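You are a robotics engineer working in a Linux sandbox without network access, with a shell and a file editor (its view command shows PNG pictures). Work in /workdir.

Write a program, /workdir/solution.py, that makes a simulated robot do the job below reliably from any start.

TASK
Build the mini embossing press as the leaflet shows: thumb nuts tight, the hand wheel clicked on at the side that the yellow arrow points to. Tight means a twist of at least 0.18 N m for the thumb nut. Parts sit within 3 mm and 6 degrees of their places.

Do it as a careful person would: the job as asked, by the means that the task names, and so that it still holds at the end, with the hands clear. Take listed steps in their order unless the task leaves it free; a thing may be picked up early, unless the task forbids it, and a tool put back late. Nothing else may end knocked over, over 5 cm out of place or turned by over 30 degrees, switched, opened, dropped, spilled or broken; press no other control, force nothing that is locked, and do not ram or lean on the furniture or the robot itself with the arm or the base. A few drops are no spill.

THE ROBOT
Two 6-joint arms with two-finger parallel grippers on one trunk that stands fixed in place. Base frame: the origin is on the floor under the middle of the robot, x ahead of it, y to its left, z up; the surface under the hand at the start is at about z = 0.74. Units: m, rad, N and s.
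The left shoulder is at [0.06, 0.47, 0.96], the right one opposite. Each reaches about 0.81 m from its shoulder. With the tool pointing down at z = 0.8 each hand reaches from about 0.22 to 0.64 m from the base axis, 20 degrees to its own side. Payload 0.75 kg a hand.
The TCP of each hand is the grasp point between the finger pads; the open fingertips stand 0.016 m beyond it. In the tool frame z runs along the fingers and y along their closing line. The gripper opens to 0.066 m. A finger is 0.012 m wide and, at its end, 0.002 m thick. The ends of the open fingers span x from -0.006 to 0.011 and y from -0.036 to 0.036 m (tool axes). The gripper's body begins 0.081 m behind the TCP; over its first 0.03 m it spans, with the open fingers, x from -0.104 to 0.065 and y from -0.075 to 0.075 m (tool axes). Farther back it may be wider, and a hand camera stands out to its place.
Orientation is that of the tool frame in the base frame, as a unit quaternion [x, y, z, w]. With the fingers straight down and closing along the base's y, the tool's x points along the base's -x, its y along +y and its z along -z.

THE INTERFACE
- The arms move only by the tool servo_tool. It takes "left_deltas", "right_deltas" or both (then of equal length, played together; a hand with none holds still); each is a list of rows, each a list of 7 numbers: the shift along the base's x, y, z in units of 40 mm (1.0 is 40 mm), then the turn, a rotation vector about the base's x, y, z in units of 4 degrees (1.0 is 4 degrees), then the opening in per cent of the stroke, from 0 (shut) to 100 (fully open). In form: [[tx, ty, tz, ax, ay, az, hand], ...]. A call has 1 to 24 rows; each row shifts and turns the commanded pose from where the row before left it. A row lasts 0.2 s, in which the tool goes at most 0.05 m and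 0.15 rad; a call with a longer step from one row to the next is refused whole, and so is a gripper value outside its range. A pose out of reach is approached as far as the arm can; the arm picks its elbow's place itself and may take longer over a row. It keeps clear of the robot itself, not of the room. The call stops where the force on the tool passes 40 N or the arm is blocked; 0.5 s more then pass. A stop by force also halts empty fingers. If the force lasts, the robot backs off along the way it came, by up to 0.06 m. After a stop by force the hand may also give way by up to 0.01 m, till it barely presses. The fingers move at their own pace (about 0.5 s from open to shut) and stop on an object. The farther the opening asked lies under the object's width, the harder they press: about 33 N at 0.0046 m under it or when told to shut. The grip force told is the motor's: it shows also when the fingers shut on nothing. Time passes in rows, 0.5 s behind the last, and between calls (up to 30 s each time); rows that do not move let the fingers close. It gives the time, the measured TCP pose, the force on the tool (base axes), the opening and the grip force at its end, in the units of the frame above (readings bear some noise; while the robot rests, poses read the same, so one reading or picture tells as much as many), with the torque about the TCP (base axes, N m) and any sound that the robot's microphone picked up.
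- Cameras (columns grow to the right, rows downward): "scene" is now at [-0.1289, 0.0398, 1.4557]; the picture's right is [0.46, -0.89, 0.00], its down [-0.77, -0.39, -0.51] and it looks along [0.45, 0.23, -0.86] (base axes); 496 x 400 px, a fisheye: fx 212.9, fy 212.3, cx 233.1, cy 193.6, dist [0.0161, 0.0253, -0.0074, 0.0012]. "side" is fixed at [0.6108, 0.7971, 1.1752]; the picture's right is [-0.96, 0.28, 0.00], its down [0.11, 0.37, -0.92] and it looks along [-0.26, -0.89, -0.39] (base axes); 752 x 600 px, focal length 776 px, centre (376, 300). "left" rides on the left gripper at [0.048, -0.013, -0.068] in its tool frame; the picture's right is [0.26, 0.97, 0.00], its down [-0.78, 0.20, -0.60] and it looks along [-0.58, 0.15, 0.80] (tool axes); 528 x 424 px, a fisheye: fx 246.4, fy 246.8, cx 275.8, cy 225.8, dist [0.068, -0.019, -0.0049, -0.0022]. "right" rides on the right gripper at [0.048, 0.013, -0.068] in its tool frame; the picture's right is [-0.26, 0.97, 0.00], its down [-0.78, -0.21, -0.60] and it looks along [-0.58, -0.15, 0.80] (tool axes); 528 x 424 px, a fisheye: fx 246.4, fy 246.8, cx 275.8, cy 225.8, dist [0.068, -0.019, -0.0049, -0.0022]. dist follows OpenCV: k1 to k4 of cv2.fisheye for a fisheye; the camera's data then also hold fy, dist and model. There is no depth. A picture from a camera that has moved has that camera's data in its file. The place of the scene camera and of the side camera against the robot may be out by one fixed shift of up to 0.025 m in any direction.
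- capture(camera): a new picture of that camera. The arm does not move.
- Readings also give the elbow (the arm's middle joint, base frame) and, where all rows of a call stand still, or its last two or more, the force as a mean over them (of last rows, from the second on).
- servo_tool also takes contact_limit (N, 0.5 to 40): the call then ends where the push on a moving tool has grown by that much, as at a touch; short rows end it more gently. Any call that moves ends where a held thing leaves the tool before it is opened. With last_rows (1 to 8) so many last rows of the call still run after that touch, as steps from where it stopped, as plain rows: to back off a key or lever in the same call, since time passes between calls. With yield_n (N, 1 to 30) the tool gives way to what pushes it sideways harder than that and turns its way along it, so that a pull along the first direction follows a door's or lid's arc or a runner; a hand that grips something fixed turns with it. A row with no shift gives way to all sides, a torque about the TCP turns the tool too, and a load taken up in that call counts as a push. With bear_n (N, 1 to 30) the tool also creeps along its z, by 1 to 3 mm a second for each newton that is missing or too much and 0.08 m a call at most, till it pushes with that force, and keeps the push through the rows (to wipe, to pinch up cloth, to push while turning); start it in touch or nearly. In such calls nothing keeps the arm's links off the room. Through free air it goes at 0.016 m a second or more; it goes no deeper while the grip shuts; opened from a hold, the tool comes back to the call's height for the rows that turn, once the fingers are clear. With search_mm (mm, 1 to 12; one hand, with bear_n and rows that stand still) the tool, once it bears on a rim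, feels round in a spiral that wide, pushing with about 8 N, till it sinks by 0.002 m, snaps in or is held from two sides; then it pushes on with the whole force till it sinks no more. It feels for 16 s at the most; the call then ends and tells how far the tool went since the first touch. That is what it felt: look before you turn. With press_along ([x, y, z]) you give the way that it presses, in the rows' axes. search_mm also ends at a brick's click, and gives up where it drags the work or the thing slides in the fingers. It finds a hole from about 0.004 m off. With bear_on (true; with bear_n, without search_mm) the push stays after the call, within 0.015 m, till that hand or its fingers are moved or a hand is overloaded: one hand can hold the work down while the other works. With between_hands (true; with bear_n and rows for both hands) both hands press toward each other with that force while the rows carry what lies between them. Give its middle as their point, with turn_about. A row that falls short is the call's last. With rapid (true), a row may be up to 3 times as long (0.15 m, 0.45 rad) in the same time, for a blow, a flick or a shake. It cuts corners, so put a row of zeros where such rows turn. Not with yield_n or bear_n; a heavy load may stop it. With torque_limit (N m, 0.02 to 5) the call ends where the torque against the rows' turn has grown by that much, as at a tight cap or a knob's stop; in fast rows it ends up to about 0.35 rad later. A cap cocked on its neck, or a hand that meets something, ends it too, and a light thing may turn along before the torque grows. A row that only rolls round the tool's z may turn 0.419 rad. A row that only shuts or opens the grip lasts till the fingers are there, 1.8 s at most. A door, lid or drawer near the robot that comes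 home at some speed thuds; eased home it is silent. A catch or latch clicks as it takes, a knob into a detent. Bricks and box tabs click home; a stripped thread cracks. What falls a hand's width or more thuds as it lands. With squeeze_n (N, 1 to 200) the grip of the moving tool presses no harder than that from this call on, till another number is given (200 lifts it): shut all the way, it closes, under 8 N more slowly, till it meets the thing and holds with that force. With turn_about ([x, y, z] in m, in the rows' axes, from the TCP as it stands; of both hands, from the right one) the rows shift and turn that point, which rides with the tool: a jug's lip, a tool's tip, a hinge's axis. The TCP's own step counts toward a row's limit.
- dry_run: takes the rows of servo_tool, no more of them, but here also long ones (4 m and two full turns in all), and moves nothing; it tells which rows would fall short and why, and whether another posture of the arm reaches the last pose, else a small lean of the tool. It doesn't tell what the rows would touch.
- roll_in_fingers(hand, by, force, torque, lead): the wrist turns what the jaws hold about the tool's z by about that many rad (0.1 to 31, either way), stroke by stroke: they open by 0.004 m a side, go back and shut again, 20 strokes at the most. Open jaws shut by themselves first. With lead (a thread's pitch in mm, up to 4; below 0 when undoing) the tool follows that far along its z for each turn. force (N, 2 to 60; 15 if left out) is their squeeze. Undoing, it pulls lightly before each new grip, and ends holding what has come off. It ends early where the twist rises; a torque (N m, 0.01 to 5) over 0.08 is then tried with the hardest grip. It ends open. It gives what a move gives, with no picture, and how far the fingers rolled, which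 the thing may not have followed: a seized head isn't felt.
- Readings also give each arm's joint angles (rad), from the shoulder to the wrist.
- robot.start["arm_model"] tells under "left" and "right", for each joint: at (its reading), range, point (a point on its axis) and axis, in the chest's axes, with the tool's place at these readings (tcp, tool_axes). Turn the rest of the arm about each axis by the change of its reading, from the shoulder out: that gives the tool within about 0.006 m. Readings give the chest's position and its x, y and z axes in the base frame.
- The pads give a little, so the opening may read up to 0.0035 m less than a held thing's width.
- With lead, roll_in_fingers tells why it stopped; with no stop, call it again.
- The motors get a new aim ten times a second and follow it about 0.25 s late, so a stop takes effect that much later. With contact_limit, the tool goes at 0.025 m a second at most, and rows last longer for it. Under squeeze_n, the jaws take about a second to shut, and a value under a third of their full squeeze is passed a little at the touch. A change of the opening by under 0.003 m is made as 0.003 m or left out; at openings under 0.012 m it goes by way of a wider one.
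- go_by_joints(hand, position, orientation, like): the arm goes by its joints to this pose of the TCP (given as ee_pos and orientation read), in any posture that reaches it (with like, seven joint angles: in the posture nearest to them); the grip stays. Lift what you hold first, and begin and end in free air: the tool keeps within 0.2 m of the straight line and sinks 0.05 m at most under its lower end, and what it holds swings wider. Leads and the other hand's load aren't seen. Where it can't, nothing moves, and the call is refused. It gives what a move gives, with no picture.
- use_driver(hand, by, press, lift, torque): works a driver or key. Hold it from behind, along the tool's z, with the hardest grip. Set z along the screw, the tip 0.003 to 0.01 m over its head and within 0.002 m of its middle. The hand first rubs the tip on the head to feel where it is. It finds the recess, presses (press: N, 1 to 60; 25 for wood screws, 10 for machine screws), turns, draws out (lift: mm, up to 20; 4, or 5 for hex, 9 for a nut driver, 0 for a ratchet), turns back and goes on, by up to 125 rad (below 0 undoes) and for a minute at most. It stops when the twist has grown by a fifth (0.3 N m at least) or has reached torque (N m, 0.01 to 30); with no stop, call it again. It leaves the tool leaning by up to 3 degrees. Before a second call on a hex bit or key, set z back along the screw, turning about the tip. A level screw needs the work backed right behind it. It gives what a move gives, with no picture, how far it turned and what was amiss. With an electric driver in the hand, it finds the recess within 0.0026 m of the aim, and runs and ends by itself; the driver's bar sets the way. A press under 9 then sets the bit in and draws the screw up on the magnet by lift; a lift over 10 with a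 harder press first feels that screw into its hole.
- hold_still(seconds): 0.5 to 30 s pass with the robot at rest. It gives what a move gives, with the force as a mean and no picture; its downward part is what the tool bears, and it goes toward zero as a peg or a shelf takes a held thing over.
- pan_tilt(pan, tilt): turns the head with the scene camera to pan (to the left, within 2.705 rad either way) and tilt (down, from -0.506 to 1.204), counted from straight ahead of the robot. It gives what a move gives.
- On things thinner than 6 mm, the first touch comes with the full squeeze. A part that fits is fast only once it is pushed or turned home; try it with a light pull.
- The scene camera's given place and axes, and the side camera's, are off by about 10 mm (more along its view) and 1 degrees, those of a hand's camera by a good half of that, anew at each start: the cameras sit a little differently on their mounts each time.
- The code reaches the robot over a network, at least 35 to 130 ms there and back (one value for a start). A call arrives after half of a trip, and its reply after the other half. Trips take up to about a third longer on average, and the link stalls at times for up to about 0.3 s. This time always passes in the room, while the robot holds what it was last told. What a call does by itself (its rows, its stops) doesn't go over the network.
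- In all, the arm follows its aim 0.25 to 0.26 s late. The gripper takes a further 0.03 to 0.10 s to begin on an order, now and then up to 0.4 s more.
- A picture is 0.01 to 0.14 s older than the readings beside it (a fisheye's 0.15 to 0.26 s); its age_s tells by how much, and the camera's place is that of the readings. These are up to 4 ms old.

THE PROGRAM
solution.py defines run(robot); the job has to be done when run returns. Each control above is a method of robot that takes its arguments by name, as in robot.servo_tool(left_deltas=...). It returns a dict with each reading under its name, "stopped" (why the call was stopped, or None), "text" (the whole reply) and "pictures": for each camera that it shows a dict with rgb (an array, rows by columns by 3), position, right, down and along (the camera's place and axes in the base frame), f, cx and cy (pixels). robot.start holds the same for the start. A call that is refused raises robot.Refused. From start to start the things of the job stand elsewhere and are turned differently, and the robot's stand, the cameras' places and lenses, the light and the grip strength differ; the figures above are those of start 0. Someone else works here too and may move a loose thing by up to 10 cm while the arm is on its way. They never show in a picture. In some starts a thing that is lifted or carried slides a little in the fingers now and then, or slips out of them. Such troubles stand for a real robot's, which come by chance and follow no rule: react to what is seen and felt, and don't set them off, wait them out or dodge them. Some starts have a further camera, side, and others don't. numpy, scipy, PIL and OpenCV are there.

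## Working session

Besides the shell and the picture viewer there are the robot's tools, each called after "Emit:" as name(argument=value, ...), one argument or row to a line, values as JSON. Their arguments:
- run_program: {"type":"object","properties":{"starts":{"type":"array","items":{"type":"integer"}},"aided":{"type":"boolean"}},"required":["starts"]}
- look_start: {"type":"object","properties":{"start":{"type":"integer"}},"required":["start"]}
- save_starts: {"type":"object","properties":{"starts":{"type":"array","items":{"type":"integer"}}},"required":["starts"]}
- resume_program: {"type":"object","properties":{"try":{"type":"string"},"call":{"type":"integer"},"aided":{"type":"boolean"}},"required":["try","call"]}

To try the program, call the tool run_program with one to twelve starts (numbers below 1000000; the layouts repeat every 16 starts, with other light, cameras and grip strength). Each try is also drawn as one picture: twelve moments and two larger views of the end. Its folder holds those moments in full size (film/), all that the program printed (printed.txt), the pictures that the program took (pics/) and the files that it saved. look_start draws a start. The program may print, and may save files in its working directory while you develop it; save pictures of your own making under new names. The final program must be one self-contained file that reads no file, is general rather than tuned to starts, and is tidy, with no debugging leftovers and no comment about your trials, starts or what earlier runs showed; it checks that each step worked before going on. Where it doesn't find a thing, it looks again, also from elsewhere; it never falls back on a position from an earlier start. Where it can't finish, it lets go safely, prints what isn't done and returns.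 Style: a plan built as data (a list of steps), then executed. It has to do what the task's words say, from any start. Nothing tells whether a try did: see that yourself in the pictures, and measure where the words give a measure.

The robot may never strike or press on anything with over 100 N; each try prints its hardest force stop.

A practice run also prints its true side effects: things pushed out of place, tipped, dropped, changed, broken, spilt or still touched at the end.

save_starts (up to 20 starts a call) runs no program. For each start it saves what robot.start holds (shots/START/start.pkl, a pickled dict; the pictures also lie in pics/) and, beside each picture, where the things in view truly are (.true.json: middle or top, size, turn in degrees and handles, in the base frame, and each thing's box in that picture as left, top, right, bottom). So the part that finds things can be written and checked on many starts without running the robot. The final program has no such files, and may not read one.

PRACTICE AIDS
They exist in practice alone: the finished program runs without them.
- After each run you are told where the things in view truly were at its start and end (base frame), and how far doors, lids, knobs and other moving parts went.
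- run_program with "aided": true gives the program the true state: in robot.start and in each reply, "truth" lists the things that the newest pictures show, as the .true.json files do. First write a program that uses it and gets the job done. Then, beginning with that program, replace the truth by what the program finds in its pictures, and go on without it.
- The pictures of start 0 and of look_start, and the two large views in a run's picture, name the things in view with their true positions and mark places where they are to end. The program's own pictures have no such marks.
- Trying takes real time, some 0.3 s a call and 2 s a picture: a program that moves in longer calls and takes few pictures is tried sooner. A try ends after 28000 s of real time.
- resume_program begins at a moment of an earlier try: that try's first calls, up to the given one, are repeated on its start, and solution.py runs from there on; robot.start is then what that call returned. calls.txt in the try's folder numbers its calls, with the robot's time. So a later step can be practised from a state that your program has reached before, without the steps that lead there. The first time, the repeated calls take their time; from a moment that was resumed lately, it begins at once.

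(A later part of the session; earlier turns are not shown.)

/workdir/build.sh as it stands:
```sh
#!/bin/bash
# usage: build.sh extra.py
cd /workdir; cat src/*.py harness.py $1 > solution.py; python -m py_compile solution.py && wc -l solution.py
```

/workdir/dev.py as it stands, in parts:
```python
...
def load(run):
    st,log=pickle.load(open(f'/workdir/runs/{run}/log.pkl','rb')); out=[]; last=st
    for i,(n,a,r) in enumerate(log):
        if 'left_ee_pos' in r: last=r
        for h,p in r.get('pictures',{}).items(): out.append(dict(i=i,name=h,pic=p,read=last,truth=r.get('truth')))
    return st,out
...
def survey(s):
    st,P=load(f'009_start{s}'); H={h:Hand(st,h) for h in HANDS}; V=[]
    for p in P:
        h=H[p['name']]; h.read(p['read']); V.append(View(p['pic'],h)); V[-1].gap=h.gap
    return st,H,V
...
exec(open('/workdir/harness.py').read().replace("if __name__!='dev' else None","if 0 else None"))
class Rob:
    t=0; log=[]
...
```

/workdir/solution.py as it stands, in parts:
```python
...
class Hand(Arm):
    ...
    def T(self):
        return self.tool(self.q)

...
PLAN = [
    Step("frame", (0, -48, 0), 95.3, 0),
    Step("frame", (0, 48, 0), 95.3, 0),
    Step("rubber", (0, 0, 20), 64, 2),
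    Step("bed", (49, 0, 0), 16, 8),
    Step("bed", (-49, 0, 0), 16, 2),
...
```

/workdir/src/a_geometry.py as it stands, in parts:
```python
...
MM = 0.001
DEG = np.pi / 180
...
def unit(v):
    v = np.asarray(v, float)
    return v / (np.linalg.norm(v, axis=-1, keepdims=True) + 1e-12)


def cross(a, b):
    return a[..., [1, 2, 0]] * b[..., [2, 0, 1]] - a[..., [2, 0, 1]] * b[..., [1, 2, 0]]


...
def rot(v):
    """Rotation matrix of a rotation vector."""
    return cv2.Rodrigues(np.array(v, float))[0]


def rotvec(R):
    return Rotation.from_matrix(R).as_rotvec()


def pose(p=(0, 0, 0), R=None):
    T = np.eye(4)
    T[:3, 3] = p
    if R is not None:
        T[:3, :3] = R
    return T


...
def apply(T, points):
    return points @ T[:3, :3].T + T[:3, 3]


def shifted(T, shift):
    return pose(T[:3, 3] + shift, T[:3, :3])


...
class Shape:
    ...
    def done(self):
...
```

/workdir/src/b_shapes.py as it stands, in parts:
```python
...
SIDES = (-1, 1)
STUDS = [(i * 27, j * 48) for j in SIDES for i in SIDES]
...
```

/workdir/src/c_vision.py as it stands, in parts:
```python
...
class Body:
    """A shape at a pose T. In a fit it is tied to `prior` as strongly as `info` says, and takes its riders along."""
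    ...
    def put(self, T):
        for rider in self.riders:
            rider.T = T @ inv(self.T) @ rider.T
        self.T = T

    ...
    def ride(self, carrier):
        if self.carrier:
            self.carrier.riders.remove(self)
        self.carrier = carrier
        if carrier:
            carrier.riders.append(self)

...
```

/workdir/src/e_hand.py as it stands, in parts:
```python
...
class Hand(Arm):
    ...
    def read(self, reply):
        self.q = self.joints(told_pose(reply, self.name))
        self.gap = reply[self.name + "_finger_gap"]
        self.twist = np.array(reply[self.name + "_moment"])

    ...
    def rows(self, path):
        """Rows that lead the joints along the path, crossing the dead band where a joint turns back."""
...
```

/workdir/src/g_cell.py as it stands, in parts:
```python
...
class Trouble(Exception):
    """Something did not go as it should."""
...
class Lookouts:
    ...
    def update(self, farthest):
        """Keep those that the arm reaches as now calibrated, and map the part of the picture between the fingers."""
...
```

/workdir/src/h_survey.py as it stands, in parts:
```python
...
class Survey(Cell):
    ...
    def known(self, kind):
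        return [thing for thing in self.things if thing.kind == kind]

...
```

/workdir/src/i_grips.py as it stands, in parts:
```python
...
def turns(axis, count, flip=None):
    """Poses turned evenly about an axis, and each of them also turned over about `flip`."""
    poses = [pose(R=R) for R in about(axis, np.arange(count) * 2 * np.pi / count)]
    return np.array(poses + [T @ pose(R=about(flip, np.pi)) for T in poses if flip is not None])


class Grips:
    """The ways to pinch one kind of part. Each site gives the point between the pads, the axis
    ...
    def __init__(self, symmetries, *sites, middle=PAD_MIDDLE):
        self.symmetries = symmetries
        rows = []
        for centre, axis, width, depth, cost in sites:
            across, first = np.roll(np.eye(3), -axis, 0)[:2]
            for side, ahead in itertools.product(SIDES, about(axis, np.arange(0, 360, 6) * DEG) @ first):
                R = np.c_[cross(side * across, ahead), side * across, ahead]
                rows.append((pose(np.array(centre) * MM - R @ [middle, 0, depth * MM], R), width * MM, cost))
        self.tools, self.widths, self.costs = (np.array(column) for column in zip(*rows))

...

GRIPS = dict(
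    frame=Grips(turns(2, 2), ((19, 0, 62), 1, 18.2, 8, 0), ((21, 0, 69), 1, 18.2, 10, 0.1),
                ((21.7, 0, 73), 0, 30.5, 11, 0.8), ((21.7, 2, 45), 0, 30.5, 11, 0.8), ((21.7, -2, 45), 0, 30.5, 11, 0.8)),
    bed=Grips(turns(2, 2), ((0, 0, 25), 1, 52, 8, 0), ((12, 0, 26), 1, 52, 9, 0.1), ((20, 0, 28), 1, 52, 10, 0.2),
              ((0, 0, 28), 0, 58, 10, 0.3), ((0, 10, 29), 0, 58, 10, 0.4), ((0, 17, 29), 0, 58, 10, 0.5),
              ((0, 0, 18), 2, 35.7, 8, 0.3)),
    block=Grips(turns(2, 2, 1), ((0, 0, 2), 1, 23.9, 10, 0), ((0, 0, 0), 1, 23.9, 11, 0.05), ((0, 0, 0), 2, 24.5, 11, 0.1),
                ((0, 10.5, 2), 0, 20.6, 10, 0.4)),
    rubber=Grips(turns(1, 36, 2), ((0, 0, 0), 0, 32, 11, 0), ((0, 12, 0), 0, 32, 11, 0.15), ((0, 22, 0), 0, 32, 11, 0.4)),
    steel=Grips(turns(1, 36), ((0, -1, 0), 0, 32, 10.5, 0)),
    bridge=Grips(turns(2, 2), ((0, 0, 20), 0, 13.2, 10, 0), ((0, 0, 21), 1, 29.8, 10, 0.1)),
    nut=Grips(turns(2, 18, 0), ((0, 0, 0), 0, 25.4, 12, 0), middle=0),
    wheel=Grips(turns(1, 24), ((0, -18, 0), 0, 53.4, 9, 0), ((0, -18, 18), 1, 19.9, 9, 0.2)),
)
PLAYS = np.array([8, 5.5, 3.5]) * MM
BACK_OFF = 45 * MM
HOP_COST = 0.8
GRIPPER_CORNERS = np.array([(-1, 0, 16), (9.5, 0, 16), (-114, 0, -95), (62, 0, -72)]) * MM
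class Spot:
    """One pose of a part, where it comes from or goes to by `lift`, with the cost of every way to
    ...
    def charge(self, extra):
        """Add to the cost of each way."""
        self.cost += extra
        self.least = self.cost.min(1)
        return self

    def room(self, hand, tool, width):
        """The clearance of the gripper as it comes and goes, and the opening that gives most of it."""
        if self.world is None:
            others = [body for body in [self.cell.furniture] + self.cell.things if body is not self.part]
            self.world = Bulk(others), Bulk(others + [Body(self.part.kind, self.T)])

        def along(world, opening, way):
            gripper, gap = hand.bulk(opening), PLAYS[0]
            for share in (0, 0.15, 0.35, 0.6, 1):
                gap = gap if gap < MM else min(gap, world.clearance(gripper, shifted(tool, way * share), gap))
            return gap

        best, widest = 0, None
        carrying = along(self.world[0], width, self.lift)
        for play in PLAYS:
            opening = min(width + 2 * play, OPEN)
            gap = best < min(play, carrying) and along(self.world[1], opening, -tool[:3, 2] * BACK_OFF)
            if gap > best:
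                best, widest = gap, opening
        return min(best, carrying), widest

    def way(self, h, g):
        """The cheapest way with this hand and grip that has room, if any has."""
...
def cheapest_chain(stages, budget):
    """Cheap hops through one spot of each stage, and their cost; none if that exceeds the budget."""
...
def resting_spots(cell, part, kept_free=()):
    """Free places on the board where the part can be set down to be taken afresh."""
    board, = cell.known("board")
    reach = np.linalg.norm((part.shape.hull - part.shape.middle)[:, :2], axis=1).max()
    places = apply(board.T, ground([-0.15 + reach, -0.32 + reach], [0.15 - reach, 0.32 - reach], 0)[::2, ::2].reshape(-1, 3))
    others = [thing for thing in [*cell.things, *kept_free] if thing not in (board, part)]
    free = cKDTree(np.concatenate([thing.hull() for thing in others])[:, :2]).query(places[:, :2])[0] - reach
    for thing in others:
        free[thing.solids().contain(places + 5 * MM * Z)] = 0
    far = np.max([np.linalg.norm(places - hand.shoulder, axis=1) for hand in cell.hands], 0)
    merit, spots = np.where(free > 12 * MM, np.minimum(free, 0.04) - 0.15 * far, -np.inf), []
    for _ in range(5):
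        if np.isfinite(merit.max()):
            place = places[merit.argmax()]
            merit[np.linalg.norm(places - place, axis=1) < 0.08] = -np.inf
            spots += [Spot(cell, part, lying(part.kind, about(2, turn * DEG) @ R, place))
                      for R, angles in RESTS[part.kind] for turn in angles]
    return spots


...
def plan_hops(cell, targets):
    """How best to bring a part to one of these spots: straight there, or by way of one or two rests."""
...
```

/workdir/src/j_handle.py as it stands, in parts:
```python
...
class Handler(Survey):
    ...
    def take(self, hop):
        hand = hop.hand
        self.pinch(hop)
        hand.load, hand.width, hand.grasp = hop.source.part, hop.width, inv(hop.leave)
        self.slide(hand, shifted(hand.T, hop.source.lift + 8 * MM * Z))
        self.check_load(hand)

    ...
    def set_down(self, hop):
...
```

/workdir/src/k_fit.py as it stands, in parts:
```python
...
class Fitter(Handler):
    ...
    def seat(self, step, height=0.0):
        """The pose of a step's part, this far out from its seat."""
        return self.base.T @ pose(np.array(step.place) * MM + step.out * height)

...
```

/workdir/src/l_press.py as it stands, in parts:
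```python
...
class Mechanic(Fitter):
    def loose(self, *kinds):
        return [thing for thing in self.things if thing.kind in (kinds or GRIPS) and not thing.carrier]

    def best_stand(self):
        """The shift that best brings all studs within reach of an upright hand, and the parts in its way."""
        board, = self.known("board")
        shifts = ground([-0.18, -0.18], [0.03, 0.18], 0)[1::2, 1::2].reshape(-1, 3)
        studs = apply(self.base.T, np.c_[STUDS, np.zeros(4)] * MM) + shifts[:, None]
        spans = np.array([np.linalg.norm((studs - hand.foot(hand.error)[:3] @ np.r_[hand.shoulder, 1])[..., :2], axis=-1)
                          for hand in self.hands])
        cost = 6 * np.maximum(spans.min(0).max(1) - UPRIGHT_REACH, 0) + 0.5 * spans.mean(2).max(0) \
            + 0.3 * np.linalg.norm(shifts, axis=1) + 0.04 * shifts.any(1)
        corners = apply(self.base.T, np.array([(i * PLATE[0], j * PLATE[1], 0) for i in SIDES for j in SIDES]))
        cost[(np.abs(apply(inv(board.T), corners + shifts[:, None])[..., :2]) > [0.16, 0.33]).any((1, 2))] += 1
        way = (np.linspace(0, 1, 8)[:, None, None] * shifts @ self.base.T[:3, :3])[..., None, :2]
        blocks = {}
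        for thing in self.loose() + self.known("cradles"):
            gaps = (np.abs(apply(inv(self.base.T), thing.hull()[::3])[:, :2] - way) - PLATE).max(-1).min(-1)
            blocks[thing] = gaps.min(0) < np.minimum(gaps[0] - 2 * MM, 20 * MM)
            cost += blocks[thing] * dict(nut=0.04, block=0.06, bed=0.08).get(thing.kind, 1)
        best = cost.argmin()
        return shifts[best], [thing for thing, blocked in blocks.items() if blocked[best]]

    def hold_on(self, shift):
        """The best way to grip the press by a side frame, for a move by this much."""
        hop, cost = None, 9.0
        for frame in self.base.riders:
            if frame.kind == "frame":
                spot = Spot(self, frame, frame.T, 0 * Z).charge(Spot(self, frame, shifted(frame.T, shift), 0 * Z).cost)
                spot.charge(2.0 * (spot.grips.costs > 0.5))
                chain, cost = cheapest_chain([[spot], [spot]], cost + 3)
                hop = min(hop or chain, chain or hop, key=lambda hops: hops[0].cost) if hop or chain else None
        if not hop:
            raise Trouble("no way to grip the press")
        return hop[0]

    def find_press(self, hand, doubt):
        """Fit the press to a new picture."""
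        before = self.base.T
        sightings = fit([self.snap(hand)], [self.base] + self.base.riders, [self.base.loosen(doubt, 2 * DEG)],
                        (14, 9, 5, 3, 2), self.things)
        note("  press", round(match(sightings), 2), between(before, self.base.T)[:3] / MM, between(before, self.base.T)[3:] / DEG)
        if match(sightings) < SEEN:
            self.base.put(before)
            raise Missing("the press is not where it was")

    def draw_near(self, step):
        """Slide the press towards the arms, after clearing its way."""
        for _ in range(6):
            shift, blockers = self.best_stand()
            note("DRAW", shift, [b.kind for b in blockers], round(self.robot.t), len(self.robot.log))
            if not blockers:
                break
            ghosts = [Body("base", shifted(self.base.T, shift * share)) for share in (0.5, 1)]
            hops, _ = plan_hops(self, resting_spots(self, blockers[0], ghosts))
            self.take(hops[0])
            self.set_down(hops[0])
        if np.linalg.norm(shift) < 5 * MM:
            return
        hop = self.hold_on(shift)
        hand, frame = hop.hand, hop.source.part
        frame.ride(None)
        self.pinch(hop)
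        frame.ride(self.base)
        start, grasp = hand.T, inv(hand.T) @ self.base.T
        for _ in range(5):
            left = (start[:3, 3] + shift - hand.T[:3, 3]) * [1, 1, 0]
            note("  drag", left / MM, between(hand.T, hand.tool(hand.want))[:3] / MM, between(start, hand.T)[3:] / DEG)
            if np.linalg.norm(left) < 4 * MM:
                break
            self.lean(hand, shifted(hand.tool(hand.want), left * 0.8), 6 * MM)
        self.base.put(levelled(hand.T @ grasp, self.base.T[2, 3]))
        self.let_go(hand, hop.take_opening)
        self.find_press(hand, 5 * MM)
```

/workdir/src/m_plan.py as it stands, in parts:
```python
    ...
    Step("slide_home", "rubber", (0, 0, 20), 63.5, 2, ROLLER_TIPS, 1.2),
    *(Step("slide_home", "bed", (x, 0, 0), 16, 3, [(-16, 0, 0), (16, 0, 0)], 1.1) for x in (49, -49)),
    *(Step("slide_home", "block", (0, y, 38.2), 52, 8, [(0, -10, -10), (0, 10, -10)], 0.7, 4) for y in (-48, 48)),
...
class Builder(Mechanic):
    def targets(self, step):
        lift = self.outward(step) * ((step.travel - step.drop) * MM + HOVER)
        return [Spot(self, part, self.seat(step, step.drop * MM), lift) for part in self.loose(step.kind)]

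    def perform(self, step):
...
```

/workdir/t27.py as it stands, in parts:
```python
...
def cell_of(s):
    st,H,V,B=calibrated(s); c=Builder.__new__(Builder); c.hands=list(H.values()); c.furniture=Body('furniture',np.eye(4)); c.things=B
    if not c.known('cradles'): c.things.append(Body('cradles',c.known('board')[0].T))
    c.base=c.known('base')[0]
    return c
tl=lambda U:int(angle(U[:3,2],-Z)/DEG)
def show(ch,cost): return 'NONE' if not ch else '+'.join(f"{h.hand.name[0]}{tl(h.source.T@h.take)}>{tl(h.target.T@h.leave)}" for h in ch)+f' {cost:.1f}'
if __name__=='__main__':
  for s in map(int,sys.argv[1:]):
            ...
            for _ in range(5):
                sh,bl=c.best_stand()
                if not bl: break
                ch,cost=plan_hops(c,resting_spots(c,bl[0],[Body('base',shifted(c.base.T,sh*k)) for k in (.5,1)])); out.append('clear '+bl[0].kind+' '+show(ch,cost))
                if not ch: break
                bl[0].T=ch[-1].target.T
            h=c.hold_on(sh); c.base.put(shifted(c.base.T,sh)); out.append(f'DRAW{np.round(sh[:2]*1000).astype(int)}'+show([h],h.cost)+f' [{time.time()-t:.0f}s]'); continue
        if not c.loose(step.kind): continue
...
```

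```bash
cd /workdir; cat > t36.py <<'E'
from t27 import *
def why(c,spot):
    out=[]
    for h in range(2):
        n0=np.isfinite(spot.cost[h]).sum(); ws=[]
        for g in range(spot.cost.shape[2]):
            w=spot.way(h,g)
            if np.isfinite(spot.cost[w]): ws.append((spot.cost[w],g,tl(spot.tools[w[1:]]),spot.openings[w]))
        ws.sort(); out.append(f"{'LR'[h]} reach {n0} ok {len(ws)} "+' '.join(f'({w[0]:.1f} g{w[1]} t{w[2]})' for w in ws[:4]))
    return ' | '.join(out)
if __name__=='__main__':
  for s,shift in ((4,(-.096,-.032,0)),(6,(-.104,-.032,0)),(3,(-.104,-.016,0))):
    c=cell_of(s); c.base.put(shifted(c.base.T,np.array(shift))); print(s,c.base.T[:3,3],rotvec(c.base.T[:3,:3])/DEG)
    for b in c.loose('nut'): c.things.remove(b)
    for step in PLAN:
        if step.place is None or not c.loose(step.kind): continue
        b=c.loose(step.kind)[0]
        if step.kind in('bed','block','steel'):
            print(' ',step.kind,b.T[:3,3],'SRC',why(c,Spot(c,b,b.T))); print('      DST',why(c,c.targets(step)[0]))
        b.T=c.seat(step); b.ride(c.base)
E
OMP_NUM_THREADS=1 python t36.py
```

```text
4 [ 0.39 -0.    0.77] [-0.04 -0.31 -0.06]
  bed [0.49 0.35 0.75] SRC L reach 433 ok 224 (0.0 g30 t1) (0.0 g90 t1) (0.0 g29 t5) (0.0 g91 t5) | R reach 0 ok 0 
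      DST L reach 245 ok 0  | R reach 241 ok 0 
  bed [ 0.55 -0.29  0.75] SRC L reach 0 ok 0  | R reach 338 ok 199 (0.1 g31 t6) (0.1 g89 t6) (0.1 g30 t0) (0.1 g90 t0)
      DST L reach 321 ok 43 (0.1 g211 t6) (0.1 g212 t12) (0.1 g152 t12) (0.1 g153 t18) | R reach 318 ok 43 (0.1 g211 t6) (0.1 g212 t12) (0.1 g152 t12) (0.1 g153 t18)
  block [0.63 0.05 0.75] SRC L reach 38 ok 20 (1.6 g172 t44) (1.6 g188 t44) (1.6 g218 t44) (1.6 g142 t44) | R reach 0 ok 0 
      DST L reach 216 ok 90 (1.0 g25 t30) (1.0 g95 t30) (1.0 g35 t30) (1.0 g85 t30) | R reach 348 ok 130 (0.8 g30 t0) (0.8 g90 t0) (0.8 g211 t6) (0.8 g149 t6)
  block [0.6  0.27 0.76] SRC L reach 275 ok 189 (0.1 g91 t8) (0.1 g29 t8) (0.1 g31 t8) (0.1 g89 t8) | R reach 0 ok 0 
      DST L reach 356 ok 130 (0.8 g30 t0) (0.8 g90 t0) (0.8 g181 t6) (0.8 g149 t6) | R reach 216 ok 90 (1.0 g25 t30) (1.0 g95 t30) (1.0 g35 t30) (1.0 g85 t30)
  steel [ 0.35 -0.16  0.76] SRC L reach 64 ok 0  | R reach 372 ok 10 (1.5 g15 t1) (1.5 g105 t1) (1.5 g45 t1) (1.5 g75 t1)
      DST L reach 442 ok 30 (0.0 g44 t11) (0.0 g76 t11) (0.0 g104 t11) (0.0 g16 t11) | R reach 436 ok 30 (0.0 g13 t11) (0.0 g107 t11) (0.0 g46 t11) (0.0 g74 t11)
6 [ 0.38 -0.    0.77] [-0.02 -0.34 -0.05]
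  bed [0.62 0.26 0.75] SRC L reach 97 ok 96 (0.2 g25 t18) (0.2 g95 t18) (0.2 g24 t24) (0.2 g96 t24) | R reach 0 ok 0 
      DST L reach 248 ok 0  | R reach 246 ok 0 
  bed [ 0.55 -0.32  0.75] SRC L reach 0 ok 0  | R reach 355 ok 184 (0.1 g29 t7) (0.1 g91 t7) (0.1 g89 t7) (0.1 g31 t7)
      DST L reach 323 ok 43 (0.1 g211 t6) (0.1 g212 t12) (0.1 g152 t12) (0.1 g153 t18) | R reach 322 ok 43 (0.1 g211 t6) (0.1 g212 t12) (0.1 g152 t12) (0.1 g153 t18)
  block [0.63 0.04 0.75] SRC L reach 0 ok 0  | R reach 0 ok 0 
      DST L reach 221 ok 86 (1.0 g25 t30) (1.0 g95 t30) (1.0 g85 t30) (1.0 g35 t30) | R reach 356 ok 124 (0.8 g30 t0) (0.8 g90 t0) (0.8 g211 t6) (0.8 g179 t6)
  block [0.47 0.32 0.76] SRC L reach 260 ok 158 (0.0 g91 t5) (0.0 g29 t5) (0.0 g30 t0) (0.0 g90 t0) | R reach 0 ok 0 
      DST L reach 364 ok 124 (0.8 g30 t0) (0.8 g90 t0) (0.8 g179 t6) (0.8 g211 t6) | R reach 216 ok 84 (1.0 g25 t30) (1.0 g95 t30) (1.0 g85 t30) (1.0 g35 t30)
  steel [ 0.35 -0.16  0.76] SRC L reach 74 ok 0  | R reach 384 ok 0 
      DST L reach 448 ok 30 (0.0 g43 t12) (0.0 g77 t12) (0.0 g76 t6) (0.0 g44 t6) | R reach 458 ok 30 (0.0 g13 t11) (0.0 g107 t11) (0.0 g14 t11) (0.0 g106 t11)
3 [ 0.38 -0.09  0.77] [ 0.17 -0.41  0.02]
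  bed [0.46 0.25 0.75] SRC L reach 416 ok 217 (0.0 g30 t1) (0.0 g90 t1) (0.0 g31 t7) (0.0 g89 t7) | R reach 0 ok 0 
      DST L reach 74 ok 0  | R reach 339 ok 23 (0.2 g211 t5) (0.2 g270 t0) (0.2 g330 t0) (0.2 g152 t11)
  bed [ 0.59 -0.45  0.74] SRC L reach 0 ok 0  | R reach 331 ok 210 (0.1 g29 t6) (0.1 g91 t6) (0.1 g31 t6) (0.1 g89 t6)
      DST L reach 180 ok 21 (0.4 g155 t30) (0.5 g156 t36) (0.5 g275 t30) (0.5 g276 t36) | R reach 433 ok 43 (0.1 g211 t6) (0.1 g152 t12) (0.1 g212 t12) (0.1 g153 t18)
  block [ 0.63 -0.04  0.75] SRC L reach 0 ok 0  | R reach 0 ok 0 
      DST L reach 42 ok 0  | R reach 454 ok 124 (0.8 g90 t0) (0.8 g30 t0) (0.8 g149 t6) (0.8 g181 t6)
  block [0.59 0.28 0.75] SRC L reach 172 ok 16 (3.3 g133 t7) (3.3 g197 t7) (3.3 g227 t7) (3.3 g163 t7) | R reach 0 ok 0 
      DST L reach 233 ok 90 (1.0 g25 t30) (1.0 g95 t30) (1.0 g35 t30) (1.0 g85 t30) | R reach 345 ok 124 (0.8 g30 t0) (0.8 g90 t0) (0.9 g179 t6) (0.9 g181 t6)
  steel [ 0.35 -0.26  0.76] SRC L reach 0 ok 0  | R reach 388 ok 10 (1.6 g15 t1) (1.6 g105 t1) (1.6 g45 t1) (1.6 g75 t1)
      DST L reach 294 ok 18 (0.3 g18 t26) (0.3 g102 t26) (0.4 g43 t23) (0.4 g77 t23) | R reach 650 ok 32 (0.0 g15 t0) (0.0 g105 t0) (0.0 g106 t6) (0.0 g14 t6)
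```

```bash
cd /workdir; cat > ed.py <<'E'
def sub(f,a,b,n=1):
    f='/workdir/src/'+f; s=open(f).read(); assert s.count(a)>=1,(f,a); open(f,'w').write(s.replace(a,b) if n==0 else s.replace(a,b,n))
def cut(f,a,b,new):
    """replace from the start of a up to (not including) b"""
    f='/workdir/src/'+f; s=open(f).read(); i=s.index(a); j=s.index(b,i+1) if b else len(s); open(f,'w').write(s[:i]+new+s[j:])
E
python - <<'E'
from ed import *
cut('i_grips.py','        for centre, axis, width, depth, cost in sites:','        self.tools, self.widths','''        for centre, across, width, depth, cost in sites:
            first = X if across is Z else Z
            for side, turn in itertools.product(SIDES, np.arange(0, 360, 6) * DEG):
                ahead = rot(across * turn) @ first
                R = np.c_[cross(side * across, ahead), side * across, ahead]
                rows.append((pose(np.array(centre) * MM - R @ [middle, 0, depth * MM], R), width * MM, cost))
''')
cut('i_grips.py','GRIPS = dict(','PLAYS =','''GRIPS = dict(
    frame=Grips(turns(2, 2), ((19, 0, 62), Y, 18.2, 8, 0), ((21, 0, 69), Y, 18.2, 10, 0.1),
                ((21.7, 0, 73), X, 30.5, 11, 0.8), *(((21.7, y, 45), X, 30.5, 11, 0.8) for y in (-2, 2))),
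    bed=Grips(turns(2, 2), ((0, 0, 25), Y, 52, 8, 0), ((12, 0, 26), Y, 52, 9, 0.1), ((20, 0, 28), Y, 52, 10, 0.2),
              ((0, 0, 28), X, 58, 10, 0.3), ((0, 10, 29), X, 58, 10, 0.4), ((0, 17, 29), X, 58, 10, 0.5),
              ((0, 0, 18), Z, 35.7, 8, 0.3)),
    block=Grips(turns(2, 2, 1), ((0, 0, 2), Y, 23.9, 10, 0), ((0, 0, 0), Y, 23.9, 11, 0.05),
                ((0, 0, 0), Z, 24.5, 11, 0.1), ((0, 10.5, 2), X, 20.6, 10, 0.4),
                ((0, 0, 2), unit([10.3, 12, 0]), 31.2, 10, 0.8)),
    rubber=Grips(turns(1, 36, 2), *(((0, y, 0), X, 32, 11, cost) for y, cost in ((0, 0), (12, 0.15), (22, 0.4)))),
    steel=Grips(turns(1, 36), ((0, -1, 0), X, 32, 10.5, 0)),
    bridge=Grips(turns(2, 2), ((0, 0, 20), X, 13.2, 10, 0), ((0, 0, 21), Y, 29.8, 10, 0.1)),
    nut=Grips(turns(2, 18, 0), ((0, 0, 0), X, 25.4, 12, 0), middle=0),
    wheel=Grips(turns(1, 24), ((0, -18, 0), X, 53.4, 9, 0), ((0, -18, 18), Y, 19.9, 9, 0.2)),
)
ROLLERS = ("rubber", "steel")
''')
sub('i_grips.py','''            others = [body for body in [self.cell.furniture] + self.cell.things if body is not self.part]
''','''            others = [body for body in [self.cell.furniture] + self.cell.things
                      if body is not self.part and not (body.kind == "cradles" and self.part.kind in ROLLERS)]
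''')
sub('m_plan.py','(x, 0, 0), 16, 3,','(x, 0, 0), 16, 8,')
sub('l_press.py','''        studs = apply(self.base.T, np.c_[STUDS, np.zeros(4)] * MM) + shifts[:, None]
''','''        studs = apply(self.base.T, np.c_[STUDS + [(-55, 0), (55, 0)], np.zeros(6)] * MM) + shifts[:, None]
''')
cut('l_press.py','        for _ in range(6):\n            shift, blockers','        if np.linalg.norm(shift) < 5','''        shift, blockers = self.best_stand()
        note("DRAW", shift, [b.kind for b in blockers], round(self.robot.t), len(self.robot.log))
        ghosts = [Body("base", shifted(self.base.T, shift * share)) for share in (0.5, 1)]
        for part in blockers:
            hops, _ = plan_hops(self, resting_spots(self, part, ghosts))
            self.take(hops[0])
            self.set_down(hops[0])
''')
cut('l_press.py','        hop, cost = None, 9.0\n        for frame','    def find_press','''        hops = []
        for frame in self.base.riders:
            if frame.kind == "frame":
                spot = Spot(self, frame, frame.T, 0 * Z).charge(Spot(self, frame, shifted(frame.T, shift), 0 * Z).cost)
                hops += cheapest_chain([[spot], [spot]], 12.0)[0] or []
        if not hops:
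            raise Trouble("no way to grip the press")
        return min(hops, key=lambda hop: hop.cost)

''')
s=open('t27.py').read()
i=s.index("            for _ in range(5):"); j=s.index("            h=c.hold_on")
s=s[:i]+'''            sh,bl=c.best_stand()
            for b in bl:
                ch,cost=plan_hops(c,resting_spots(c,b,[Body('base',shifted(c.base.T,sh*k)) for k in (.5,1)])); out.append('clear '+b.kind+' '+show(ch,cost))
                if ch: b.T=ch[-1].target.T
'''+s[j:]
open('t27.py','w').write(s)
E
cat > harness.py <<'E'
import pickle, time, traceback, os, io
class Tap:
    """development only: records calls"""
    def __init__(self,robot,n0=0): self.r=robot; self.start=robot.start; self.Refused=robot.Refused; self.log=[None]*n0; self.t=robot.start.get('t',0)
    def __getattr__(self,n):
        def f(**k):
            r=getattr(self.r,n)(**k); self.log.append((n,k,r)); self.t=r.get('t',self.t)
            for l in r.get('text','').split('\n'):
                if 'sound' in l.lower() or 'heard' in l.lower(): note('   SOUND',len(self.log),l)
            if r.get('stopped'): note('   STOPPED',len(self.log),r['stopped'])
            return r
        return f
    def save(self): pickle.dump((self.start,self.log),open('log.pkl','wb'))
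NOTES=open('notes.txt','w') if __name__!='dev' else None
def note(*a):
    print(*a,file=NOTES,flush=True)
np.set_printoptions(precision=2,suppress=True,linewidth=200)
def state(cell):
    T=cell.things
    return dict(hands=[{k:v for k,v in vars(h).items() if k!='load'} for h in cell.hands],loads=[T.index(h.load) if h.load else None for h in cell.hands],
        things=[(b.kind,b.T,T.index(b.carrier) if b.carrier else None) for b in T],
        extra={k:v for k,v in vars(cell).items() if k in ('low','high')})
def restore(cell,S):
    cell.things=[Body(k,T) for k,T,c in S['things']]
    for b,(k,T,c) in zip(cell.things,S['things']):
        if c is not None: b.ride(cell.things[c])
    for h,d,l in zip(cell.hands,S['hands'],S['loads']): vars(h).update(d); h.load=None if l is None else cell.things[l]
    vars(cell).update(S['extra']); cell.base=cell.known('base')[0]
    for l in cell.lookouts.values(): l.update(cell.base.T[0,3]+0.1)
STATES=[]
def mark(cell,label):
    STATES.append((label,len(cell.robot.log),cell.robot.t,state(cell))); note('MARK',label,len(cell.robot.log),round(cell.robot.t,1),'cpu',round(time.process_time()),time.strftime('%H:%M'))
class Rob:
    t=0; log=[]
def offline(run,label='end',cls=None):
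    st,log=pickle.load(open(f'/workdir/runs/{run}/log.pkl','rb')); S=[x for x in pickle.load(open(f'/workdir/runs/{run}/states.pkl','rb')) if x[0]==label][-1]
    r=Rob(); r.start=st; it=iter(log); r.hold_still=r.capture=lambda **k:next(it)[2]
    c=(cls or Builder)(r); restore(c,S[3]); c.log=log; c.n=S[1]; return c
def resumed(robot,run,label,cls=None):
    c=offline(run,label,cls); tap=Tap(robot,c.n); tap.start=c.robot.start; tap.log[:3]=c.log[:3]; c.robot=tap; del c.log; return c
def finish(cell):
    mark(cell,'end'); pickle.dump(STATES,open('states.pkl','wb')); cell.robot.save()
E
python - <<'E'
s=open('/workdir/dev.py').read(); s=s[:s.index('class Rob:')]; open('/workdir/dev.py','w').write(s)
E
cat > x4.py <<'E'
def run(robot):
    cell=Builder(Tap(robot)); done=[]
    try:
        cell.survey()
        for n,step in enumerate(PLAN):
            mark(cell,n)
            cell.perform(step)
            done.append(step.kind[:2])
    except Exception: print(traceback.format_exc()[-100:]); note(traceback.format_exc())
    print(*done); finish(cell)
E
export OMP_NUM_THREADS=1; (python t27.py 0 2 3 4 5 6 > o1.txt 2>&1 &  python t27.py 7 8 11 13 14 15 > o2.txt 2>&1; wait); cat o1.txt o2.txt; ./build.sh x4.py
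```

```text
0 [0.48 0.18] fra:l36>36 0.5|fra:l12>12 0.2|DRAW[ -8 152]l12>12 0.3 [1s]|rub:l3>0 0.1|bed:l5>5 1.5|bed:r6>6+l6>6 1.3|blo:l0>0 1.0|blo:l24>24+l0>0 4.6|ste:r11>15+l11>6 1.2|bri:r7>12+l0>0 3.1
2 [ 0.43 -0.11] fra:l30>30+r30>30 1.7|fra:l48>48 0.8|clear block r12>12 0.1|clear nut r21>18 1.4|DRAW[-104  -40]r12>12 0.3 [4s]|rub:r42>42+r23>11 3.0 [19s]|bed:r1>0 0.4|bed:l13>12+r48>48 2.2|blo:r18>18 1.4|blo:l42>42 1.5|ste:r0>0 0.0|bri:r23>0 0.6
3 [ 0.38 -0.09] fra:l30>30+r6>6 1.3|fra:l42>42 0.6|clear nut l4>6 1.4|clear nut r8>12 1.2|DRAW[-104  -16]r6>6 0.3 [4s]|rub:l13>32 1.1 [10s]|bed:r6>5 0.3|bed:l28>30 0.7|blo:l7>12+l42>48+r12>11 7.5 [16s]|blo:NONE|ste:r1>0 0.0|bri:r0>6 0.6
4 [0.48 0.17] fra:l36>36 0.5|fra:l12>12 0.2|DRAW[ -8 144]l6>6 0.3 [1s]|rub:l0>0 0.1|bed:l5>5 0.4|bed:r6>6+l6>6 1.2|blo:l3>0 1.0|blo:NONE|ste:r5>11+l11>6 1.1|bri:r24>48+l6>5 2.8
5 [0.43 0.13] fra:l30>30 0.4|fra:l18>18 0.2|clear nut l3>6 2.8|clear nut l8>6 3.3|DRAW[-104   48]l6>6 0.3 [35s]|rub:l3>0 0.1|bed:l7>5 0.4|bed:r26>24+l6>6 2.5|blo:l1>0 0.9|blo:l56>30+l0>0 2.7|ste:l25>24 1.3|bri:NONE
6 [0.48 0.17] fra:l36>36 0.5|fra:l12>12 0.2|DRAW[ -8 144]l6>6 0.3 [1s]|rub:l5>0 0.1|bed:l12>24+l6>5 1.5|bed:r10>12+l6>6 1.3|blo:l0>0 0.9|blo:NONE|ste:r13>15+l11>6 1.3|bri:r12>12+l0>0 2.4
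7 [0.38 0.08] fra:l36>36 0.5|fra:l12>12 0.2|clear nut l2>0 1.3|DRAW[-104   48]l6>6 0.3 [2s]|rub:l3>0 0.1|bed:l7>5 0.3|bed:r24>24 0.7|blo:l1>0 0.9|blo:l40>48 2.1 [8s]|ste:r12>23 0.3|bri:r28>66 1.4
8 [ 0.39 -0.09] fra:r42>42 0.9|fra:l30>30 0.3|DRAW[-48 -16]r0>0 0.3 [1s]|rub:r21>12 1.1 [8s]|bed:r6>5 0.3|bed:l29>30 0.7|blo:r1>0 1.0|blo:l52>36+r6>5 2.7|ste:r5>5 0.0|bri:r5>0 0.4
11 [ 0.42 -0.12] fra:r24>24 0.4|fra:l48>48 0.8|DRAW[-16   0]r0>0 0.3 [1s]|rub:r12>0 0.5|bed:r5>5 0.3|bed:l0>0+r6>6 1.1|blo:r30>30 1.3|blo:l42>42 1.7|ste:r8>0 0.1|bri:r0>0 0.4
13 [ 0.38 -0.08] fra:l18>18+r6>6 1.2|fra:l42>42 0.5|clear block r7>6 0.2|clear nut l25>24 1.3|DRAW[-104   -8]r6>6 0.3 [3s]|rub:l6>21 0.8 [9s]|bed:r5>5 0.3|bed:l18>18 0.5|blo:r30>30 1.6|blo:l17>18 1.1|ste:r0>0 0.0|bri:r4>6 0.7
14 [0.48 0.18] fra:l24>24 0.3|fra:l6>6 0.2|DRAW[ -8 104]l6>6 0.3 [1s]|rub:l1>0 0.1|bed:l2>0 0.4|bed:r6>6+l12>12 1.2|blo:l1>0 0.9|blo:l43>42 1.9|ste:l18>18 0.5|bri:r29>36+l18>18 3.6
15 [ 0.44 -0.13] fra:r30>30 0.6|fra:l60>60 1.5|DRAW[-48  -8]r6>6 0.3 [1s]|rub:r16>12 0.6|bed:r12>5 0.3|bed:l7>6+r6>6 1.2|blo:r1>0 0.9|blo:l5>6+r0>0 1.8|ste:r5>5 0.0|bri:r27>48 1.2
2009 solution.py
```

```bash
cd /workdir; python - <<'E'
from ed import *
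sub('l_press.py','np.c_[STUDS + [(-55, 0), (55, 0)], np.zeros(6)]','np.c_[STUDS, np.zeros(4)]')
E
./build.sh x4.py
```

```text
2009 solution.py
```

Emit:
run_program(
  starts=[0,7,8,11],
)

```text
start 0: the program ran to its end; ended at 227 s after 88 calls; force stops 0; side effects: mp cheek1 is still touched; picture: runs/014_start0/film.png
truly, at the start (base frame, m): side frame middle [0.535, 0.155, 0.788], turned -90.0 degrees; bearing block middle [0.461, 0.317, 0.761], turned 95.0 degrees; feed bed middle [0.622, 0.309, 0.764], turned 84.0 degrees; side frame middle [0.535, 0.213, 0.788], turned -90.0 degrees; bearing block middle [0.6, 0.108, 0.761], turned -11.0 degrees; feed bed middle [0.581, -0.26, 0.766], turned -155.0 degrees; rubber roller middle [0.349, 0.225, 0.765], turned 4.0 degrees; steel roller middle [0.349, -0.165, 0.765], turned 4.0 degrees; top bridge middle [0.551, -0.118, 0.774], turned -155.0 degrees; thumb nut middle [0.292, 0.07, 0.756], turned -156.0 degrees; thumb nut middle [0.306, -0.012, 0.756], turned -18.0 degrees; thumb nut middle [0.435, -0.095, 0.756], turned -90.0 degrees; thumb nut middle [0.443, -0.148, 0.756], turned -143.0 degrees; hand wheel middle [0.425, -0.239, 0.775], turned 15.0 degrees; grey project board middle [0.45, 0.03, 0.753], turned -90.0 degrees; press base middle [0.485, 0.03, 0.805], turned -90.0 degrees
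truly, at the end (base frame, m): side frame middle [0.535, 0.155, 0.788], turned -90.0 degrees; bearing block middle [0.461, 0.317, 0.761], turned 95.0 degrees; feed bed middle [0.622, 0.309, 0.764], turned 84.0 degrees; side frame middle [0.486, -0.019, 0.892], turned -90.0 degrees; bearing block middle [0.6, 0.108, 0.761], turned -11.0 degrees; feed bed middle [0.581, -0.26, 0.766], turned -155.0 degrees; rubber roller middle [0.349, 0.225, 0.765], turned 4.0 degrees; steel roller middle [0.349, -0.165, 0.765], turned 4.0 degrees; top bridge middle [0.551, -0.118, 0.774], turned -155.0 degrees; thumb nut middle [0.292, 0.07, 0.756], turned -156.0 degrees; thumb nut middle [0.306, -0.012, 0.756], turned -18.0 degrees; thumb nut middle [0.435, -0.095, 0.756], turned -90.0 degrees; thumb nut middle [0.443, -0.148, 0.756], turned -143.0 degrees; hand wheel middle [0.425, -0.239, 0.775], turned 16.0 degrees; press base middle [0.485, 0.03, 0.805], turned -90.0 degrees; grey project board middle [0.45, 0.03, 0.753], turned -90.0 degrees
n slide_home
    raise Trouble("the " + step.kind + " sticks")
<run_path>.Trouble: the frame sticks

start 7: the program ran to its end; ended at 210 s after 83 calls; force stops 0; side effects: mp cheek1 is still touched; mp cheek1 does not stay where it was left; picture: runs/014_start7/film.png
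truly, at the start (base frame, m): side frame middle [0.535, 0.155, 0.788], turned -90.0 degrees; bearing block middle [0.512, 0.292, 0.761], turned -71.0 degrees; feed bed middle [0.572, 0.3, 0.766], turned -81.0 degrees; side frame middle [0.535, 0.213, 0.788], turned -90.0 degrees; bearing block middle [0.527, 0.39, 0.75], turned 4.0 degrees; feed bed middle [0.515, -0.284, 0.766], turned 85.0 degrees; rubber roller middle [0.349, 0.225, 0.765], turned 4.0 degrees; steel roller middle [0.349, -0.165, 0.765], turned 4.0 degrees; top bridge middle [0.603, -0.156, 0.769], turned -93.0 degrees; thumb nut middle [0.304, 0.015, 0.756], turned -112.0 degrees; thumb nut middle [0.33, -0.056, 0.756], turned 32.0 degrees; thumb nut middle [0.435, -0.095, 0.756], turned -90.0 degrees; thumb nut middle [0.414, -0.145, 0.756], turned -13.0 degrees; hand wheel middle [0.425, -0.239, 0.775], turned 15.0 degrees; press base middle [0.485, 0.03, 0.805], turned -90.0 degrees; grey project board middle [0.45, 0.03, 0.753], turned -90.0 degrees
truly, at the end (base frame, m): side frame middle [0.535, 0.155, 0.788], turned -90.0 degrees; bearing block middle [0.512, 0.292, 0.761], turned -71.0 degrees; feed bed middle [0.572, 0.3, 0.766], turned -81.0 degrees; side frame middle [0.485, -0.02, 0.892], turned -90.0 degrees; bearing block middle [0.527, 0.39, 0.75], turned 4.0 degrees; feed bed middle [0.515, -0.284, 0.766], turned 85.0 degrees; rubber roller middle [0.349, 0.225, 0.765], turned 4.0 degrees; steel roller middle [0.349, -0.165, 0.765], turned 4.0 degrees; top bridge middle [0.603, -0.156, 0.769], turned -93.0 degrees; thumb nut middle [0.304, 0.015, 0.756], turned -112.0 degrees; thumb nut middle [0.33, -0.056, 0.756], turned 32.0 degrees; thumb nut middle [0.435, -0.095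, 0.756], turned -90.0 degrees; thumb nut middle [0.414, -0.145, 0.756], turned -13.0 degrees; hand wheel middle [0.425, -0.239, 0.775], turned 17.0 degrees; press base middle [0.485, 0.03, 0.805], turned -90.0 degrees; grey project board middle [0.45, 0.03, 0.753], turned -90.0 degrees
n slide_home
    raise Trouble("the " + step.kind + " sticks")
<run_path>.Trouble: the frame sticks

start 8: the program ran to its end; ended at 510 s after 256 calls; force stops 0; side effects: none; picture: runs/014_start8/film.png
truly, at the start (base frame, m): side frame middle [0.485, 0.055, 0.788], turned -90.0 degrees; bearing block middle [0.39, 0.284, 0.752], turned -97.0 degrees; feed bed middle [0.434, 0.179, 0.766], turned 163.0 degrees; side frame middle [0.485, 0.113, 0.788], turned -90.0 degrees; bearing block middle [0.266, 0.02, 0.761], turned 175.0 degrees; feed bed middle [0.385, -0.455, 0.757], turned 120.0 degrees; rubber roller middle [0.299, 0.125, 0.765], turned 4.0 degrees; steel roller middle [0.299, -0.266, 0.765], turned 4.0 degrees; top bridge middle [0.545, -0.353, 0.767], turned 179.0 degrees; thumb nut middle [0.309, 0.036, 0.756], turned -112.0 degrees; thumb nut middle [0.264, -0.146, 0.756], turned -128.0 degrees; thumb nut middle [0.462, -0.228, 0.756], turned -118.0 degrees; thumb nut middle [0.385, -0.255, 0.756], turned -90.0 degrees; hand wheel middle [0.375, -0.339, 0.775], turned 14.0 degrees; press base middle [0.435, -0.07, 0.805], turned -90.0 degrees; grey project board middle [0.4, -0.07, 0.753], turned -90.0 degrees
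truly, at the end (base frame, m): side frame middle [0.406, -0.142, 0.804], turned -94.0 degrees; bearing block middle [0.39, 0.284, 0.752], turned -97.0 degrees; feed bed middle [0.361, -0.091, 0.782], turned -94.0 degrees; side frame middle [0.413, -0.046, 0.804], turned -94.0 degrees; bearing block middle [0.266, 0.02, 0.761], turned 175.0 degrees; feed bed middle [0.457, -0.098, 0.782], turned 86.0 degrees; rubber roller middle [0.409, -0.095, 0.785], turned 176.0 degrees; steel roller middle [0.299, -0.266, 0.765], turned 4.0 degrees; top bridge middle [0.545, -0.353, 0.767], turned 179.0 degrees; thumb nut middle [0.309, 0.036, 0.756], turned -112.0 degrees; thumb nut middle [0.264, -0.146, 0.756], turned -128.0 degrees; thumb nut middle [0.462, -0.228, 0.756], turned -118.0 degrees; thumb nut middle [0.385, -0.255, 0.756], turned -90.0 degrees; hand wheel middle [0.375, -0.339, 0.776], turned -168.0 degrees; press base middle [0.409, -0.094, 0.805], turned -94.0 degrees; grey project board middle [0.4, -0.07, 0.753], turned -90.0 degrees
ing the " + step.kind + " to its place")
<run_path>.Trouble: no way to bring the block to its place

fr fr ba ru be be

start 11: the program ran to its end; ended at 562 s after 246 calls; force stops 0; side effects: mp cheek0 is still touched; picture: runs/014_start11/film.png
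truly, at the start (base frame, m): side frame middle [0.485, 0.005, 0.788], turned -90.0 degrees; bearing block middle [0.342, 0.09, 0.761], turned 109.0 degrees; feed bed middle [0.417, 0.202, 0.766], turned 26.0 degrees; side frame middle [0.485, 0.063, 0.788], turned -90.0 degrees; bearing block middle [0.491, 0.206, 0.761], turned -161.0 degrees; feed bed middle [0.536, -0.412, 0.766], turned -49.0 degrees; rubber roller middle [0.299, 0.075, 0.765], turned 4.0 degrees; steel roller middle [0.299, -0.315, 0.765], turned 4.0 degrees; top bridge middle [0.485, -0.28, 0.774], turned -90.0 degrees; thumb nut middle [0.296, -0.064, 0.756], turned 51.0 degrees; thumb nut middle [0.279, -0.206, 0.756], turned -75.0 degrees; thumb nut middle [0.36, -0.282, 0.756], turned -166.0 degrees; thumb nut middle [0.418, -0.326, 0.756], turned 79.0 degrees; hand wheel middle [0.375, -0.389, 0.775], turned 14.0 degrees; press base middle [0.435, -0.12, 0.805], turned -90.0 degrees; grey project board middle [0.4, -0.12, 0.753], turned -90.0 degrees
truly, at the end (base frame, m): side frame middle [0.436, -0.169, 0.906], turned -90.0 degrees; bearing block middle [0.342, 0.09, 0.761], turned 109.0 degrees; feed bed middle [0.417, 0.202, 0.766], turned 26.0 degrees; side frame middle [0.485, 0.063, 0.788], turned -90.0 degrees; bearing block middle [0.491, 0.206, 0.761], turned -161.0 degrees; feed bed middle [0.536, -0.412, 0.766], turned -49.0 degrees; rubber roller middle [0.299, 0.075, 0.765], turned 4.0 degrees; steel roller middle [0.299, -0.315, 0.765], turned 4.0 degrees; top bridge middle [0.485, -0.28, 0.774], turned -90.0 degrees; thumb nut middle [0.296, -0.064, 0.756], turned 51.0 degrees; thumb nut middle [0.279, -0.206, 0.756], turned -75.0 degrees; thumb nut middle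 [0.36, -0.282, 0.756], turned -166.0 degrees; thumb nut middle [0.418, -0.326, 0.756], turned 79.0 degrees; hand wheel middle [0.375, -0.389, 0.775], turned 14.0 degrees; press base middle [0.435, -0.12, 0.805], turned -90.0 degrees; grey project board middle [0.4, -0.12, 0.753], turned -90.0 degrees
 raise Trouble("the " + step.kind + " does not go in")
<run_path>.Trouble: the frame does not go in
```

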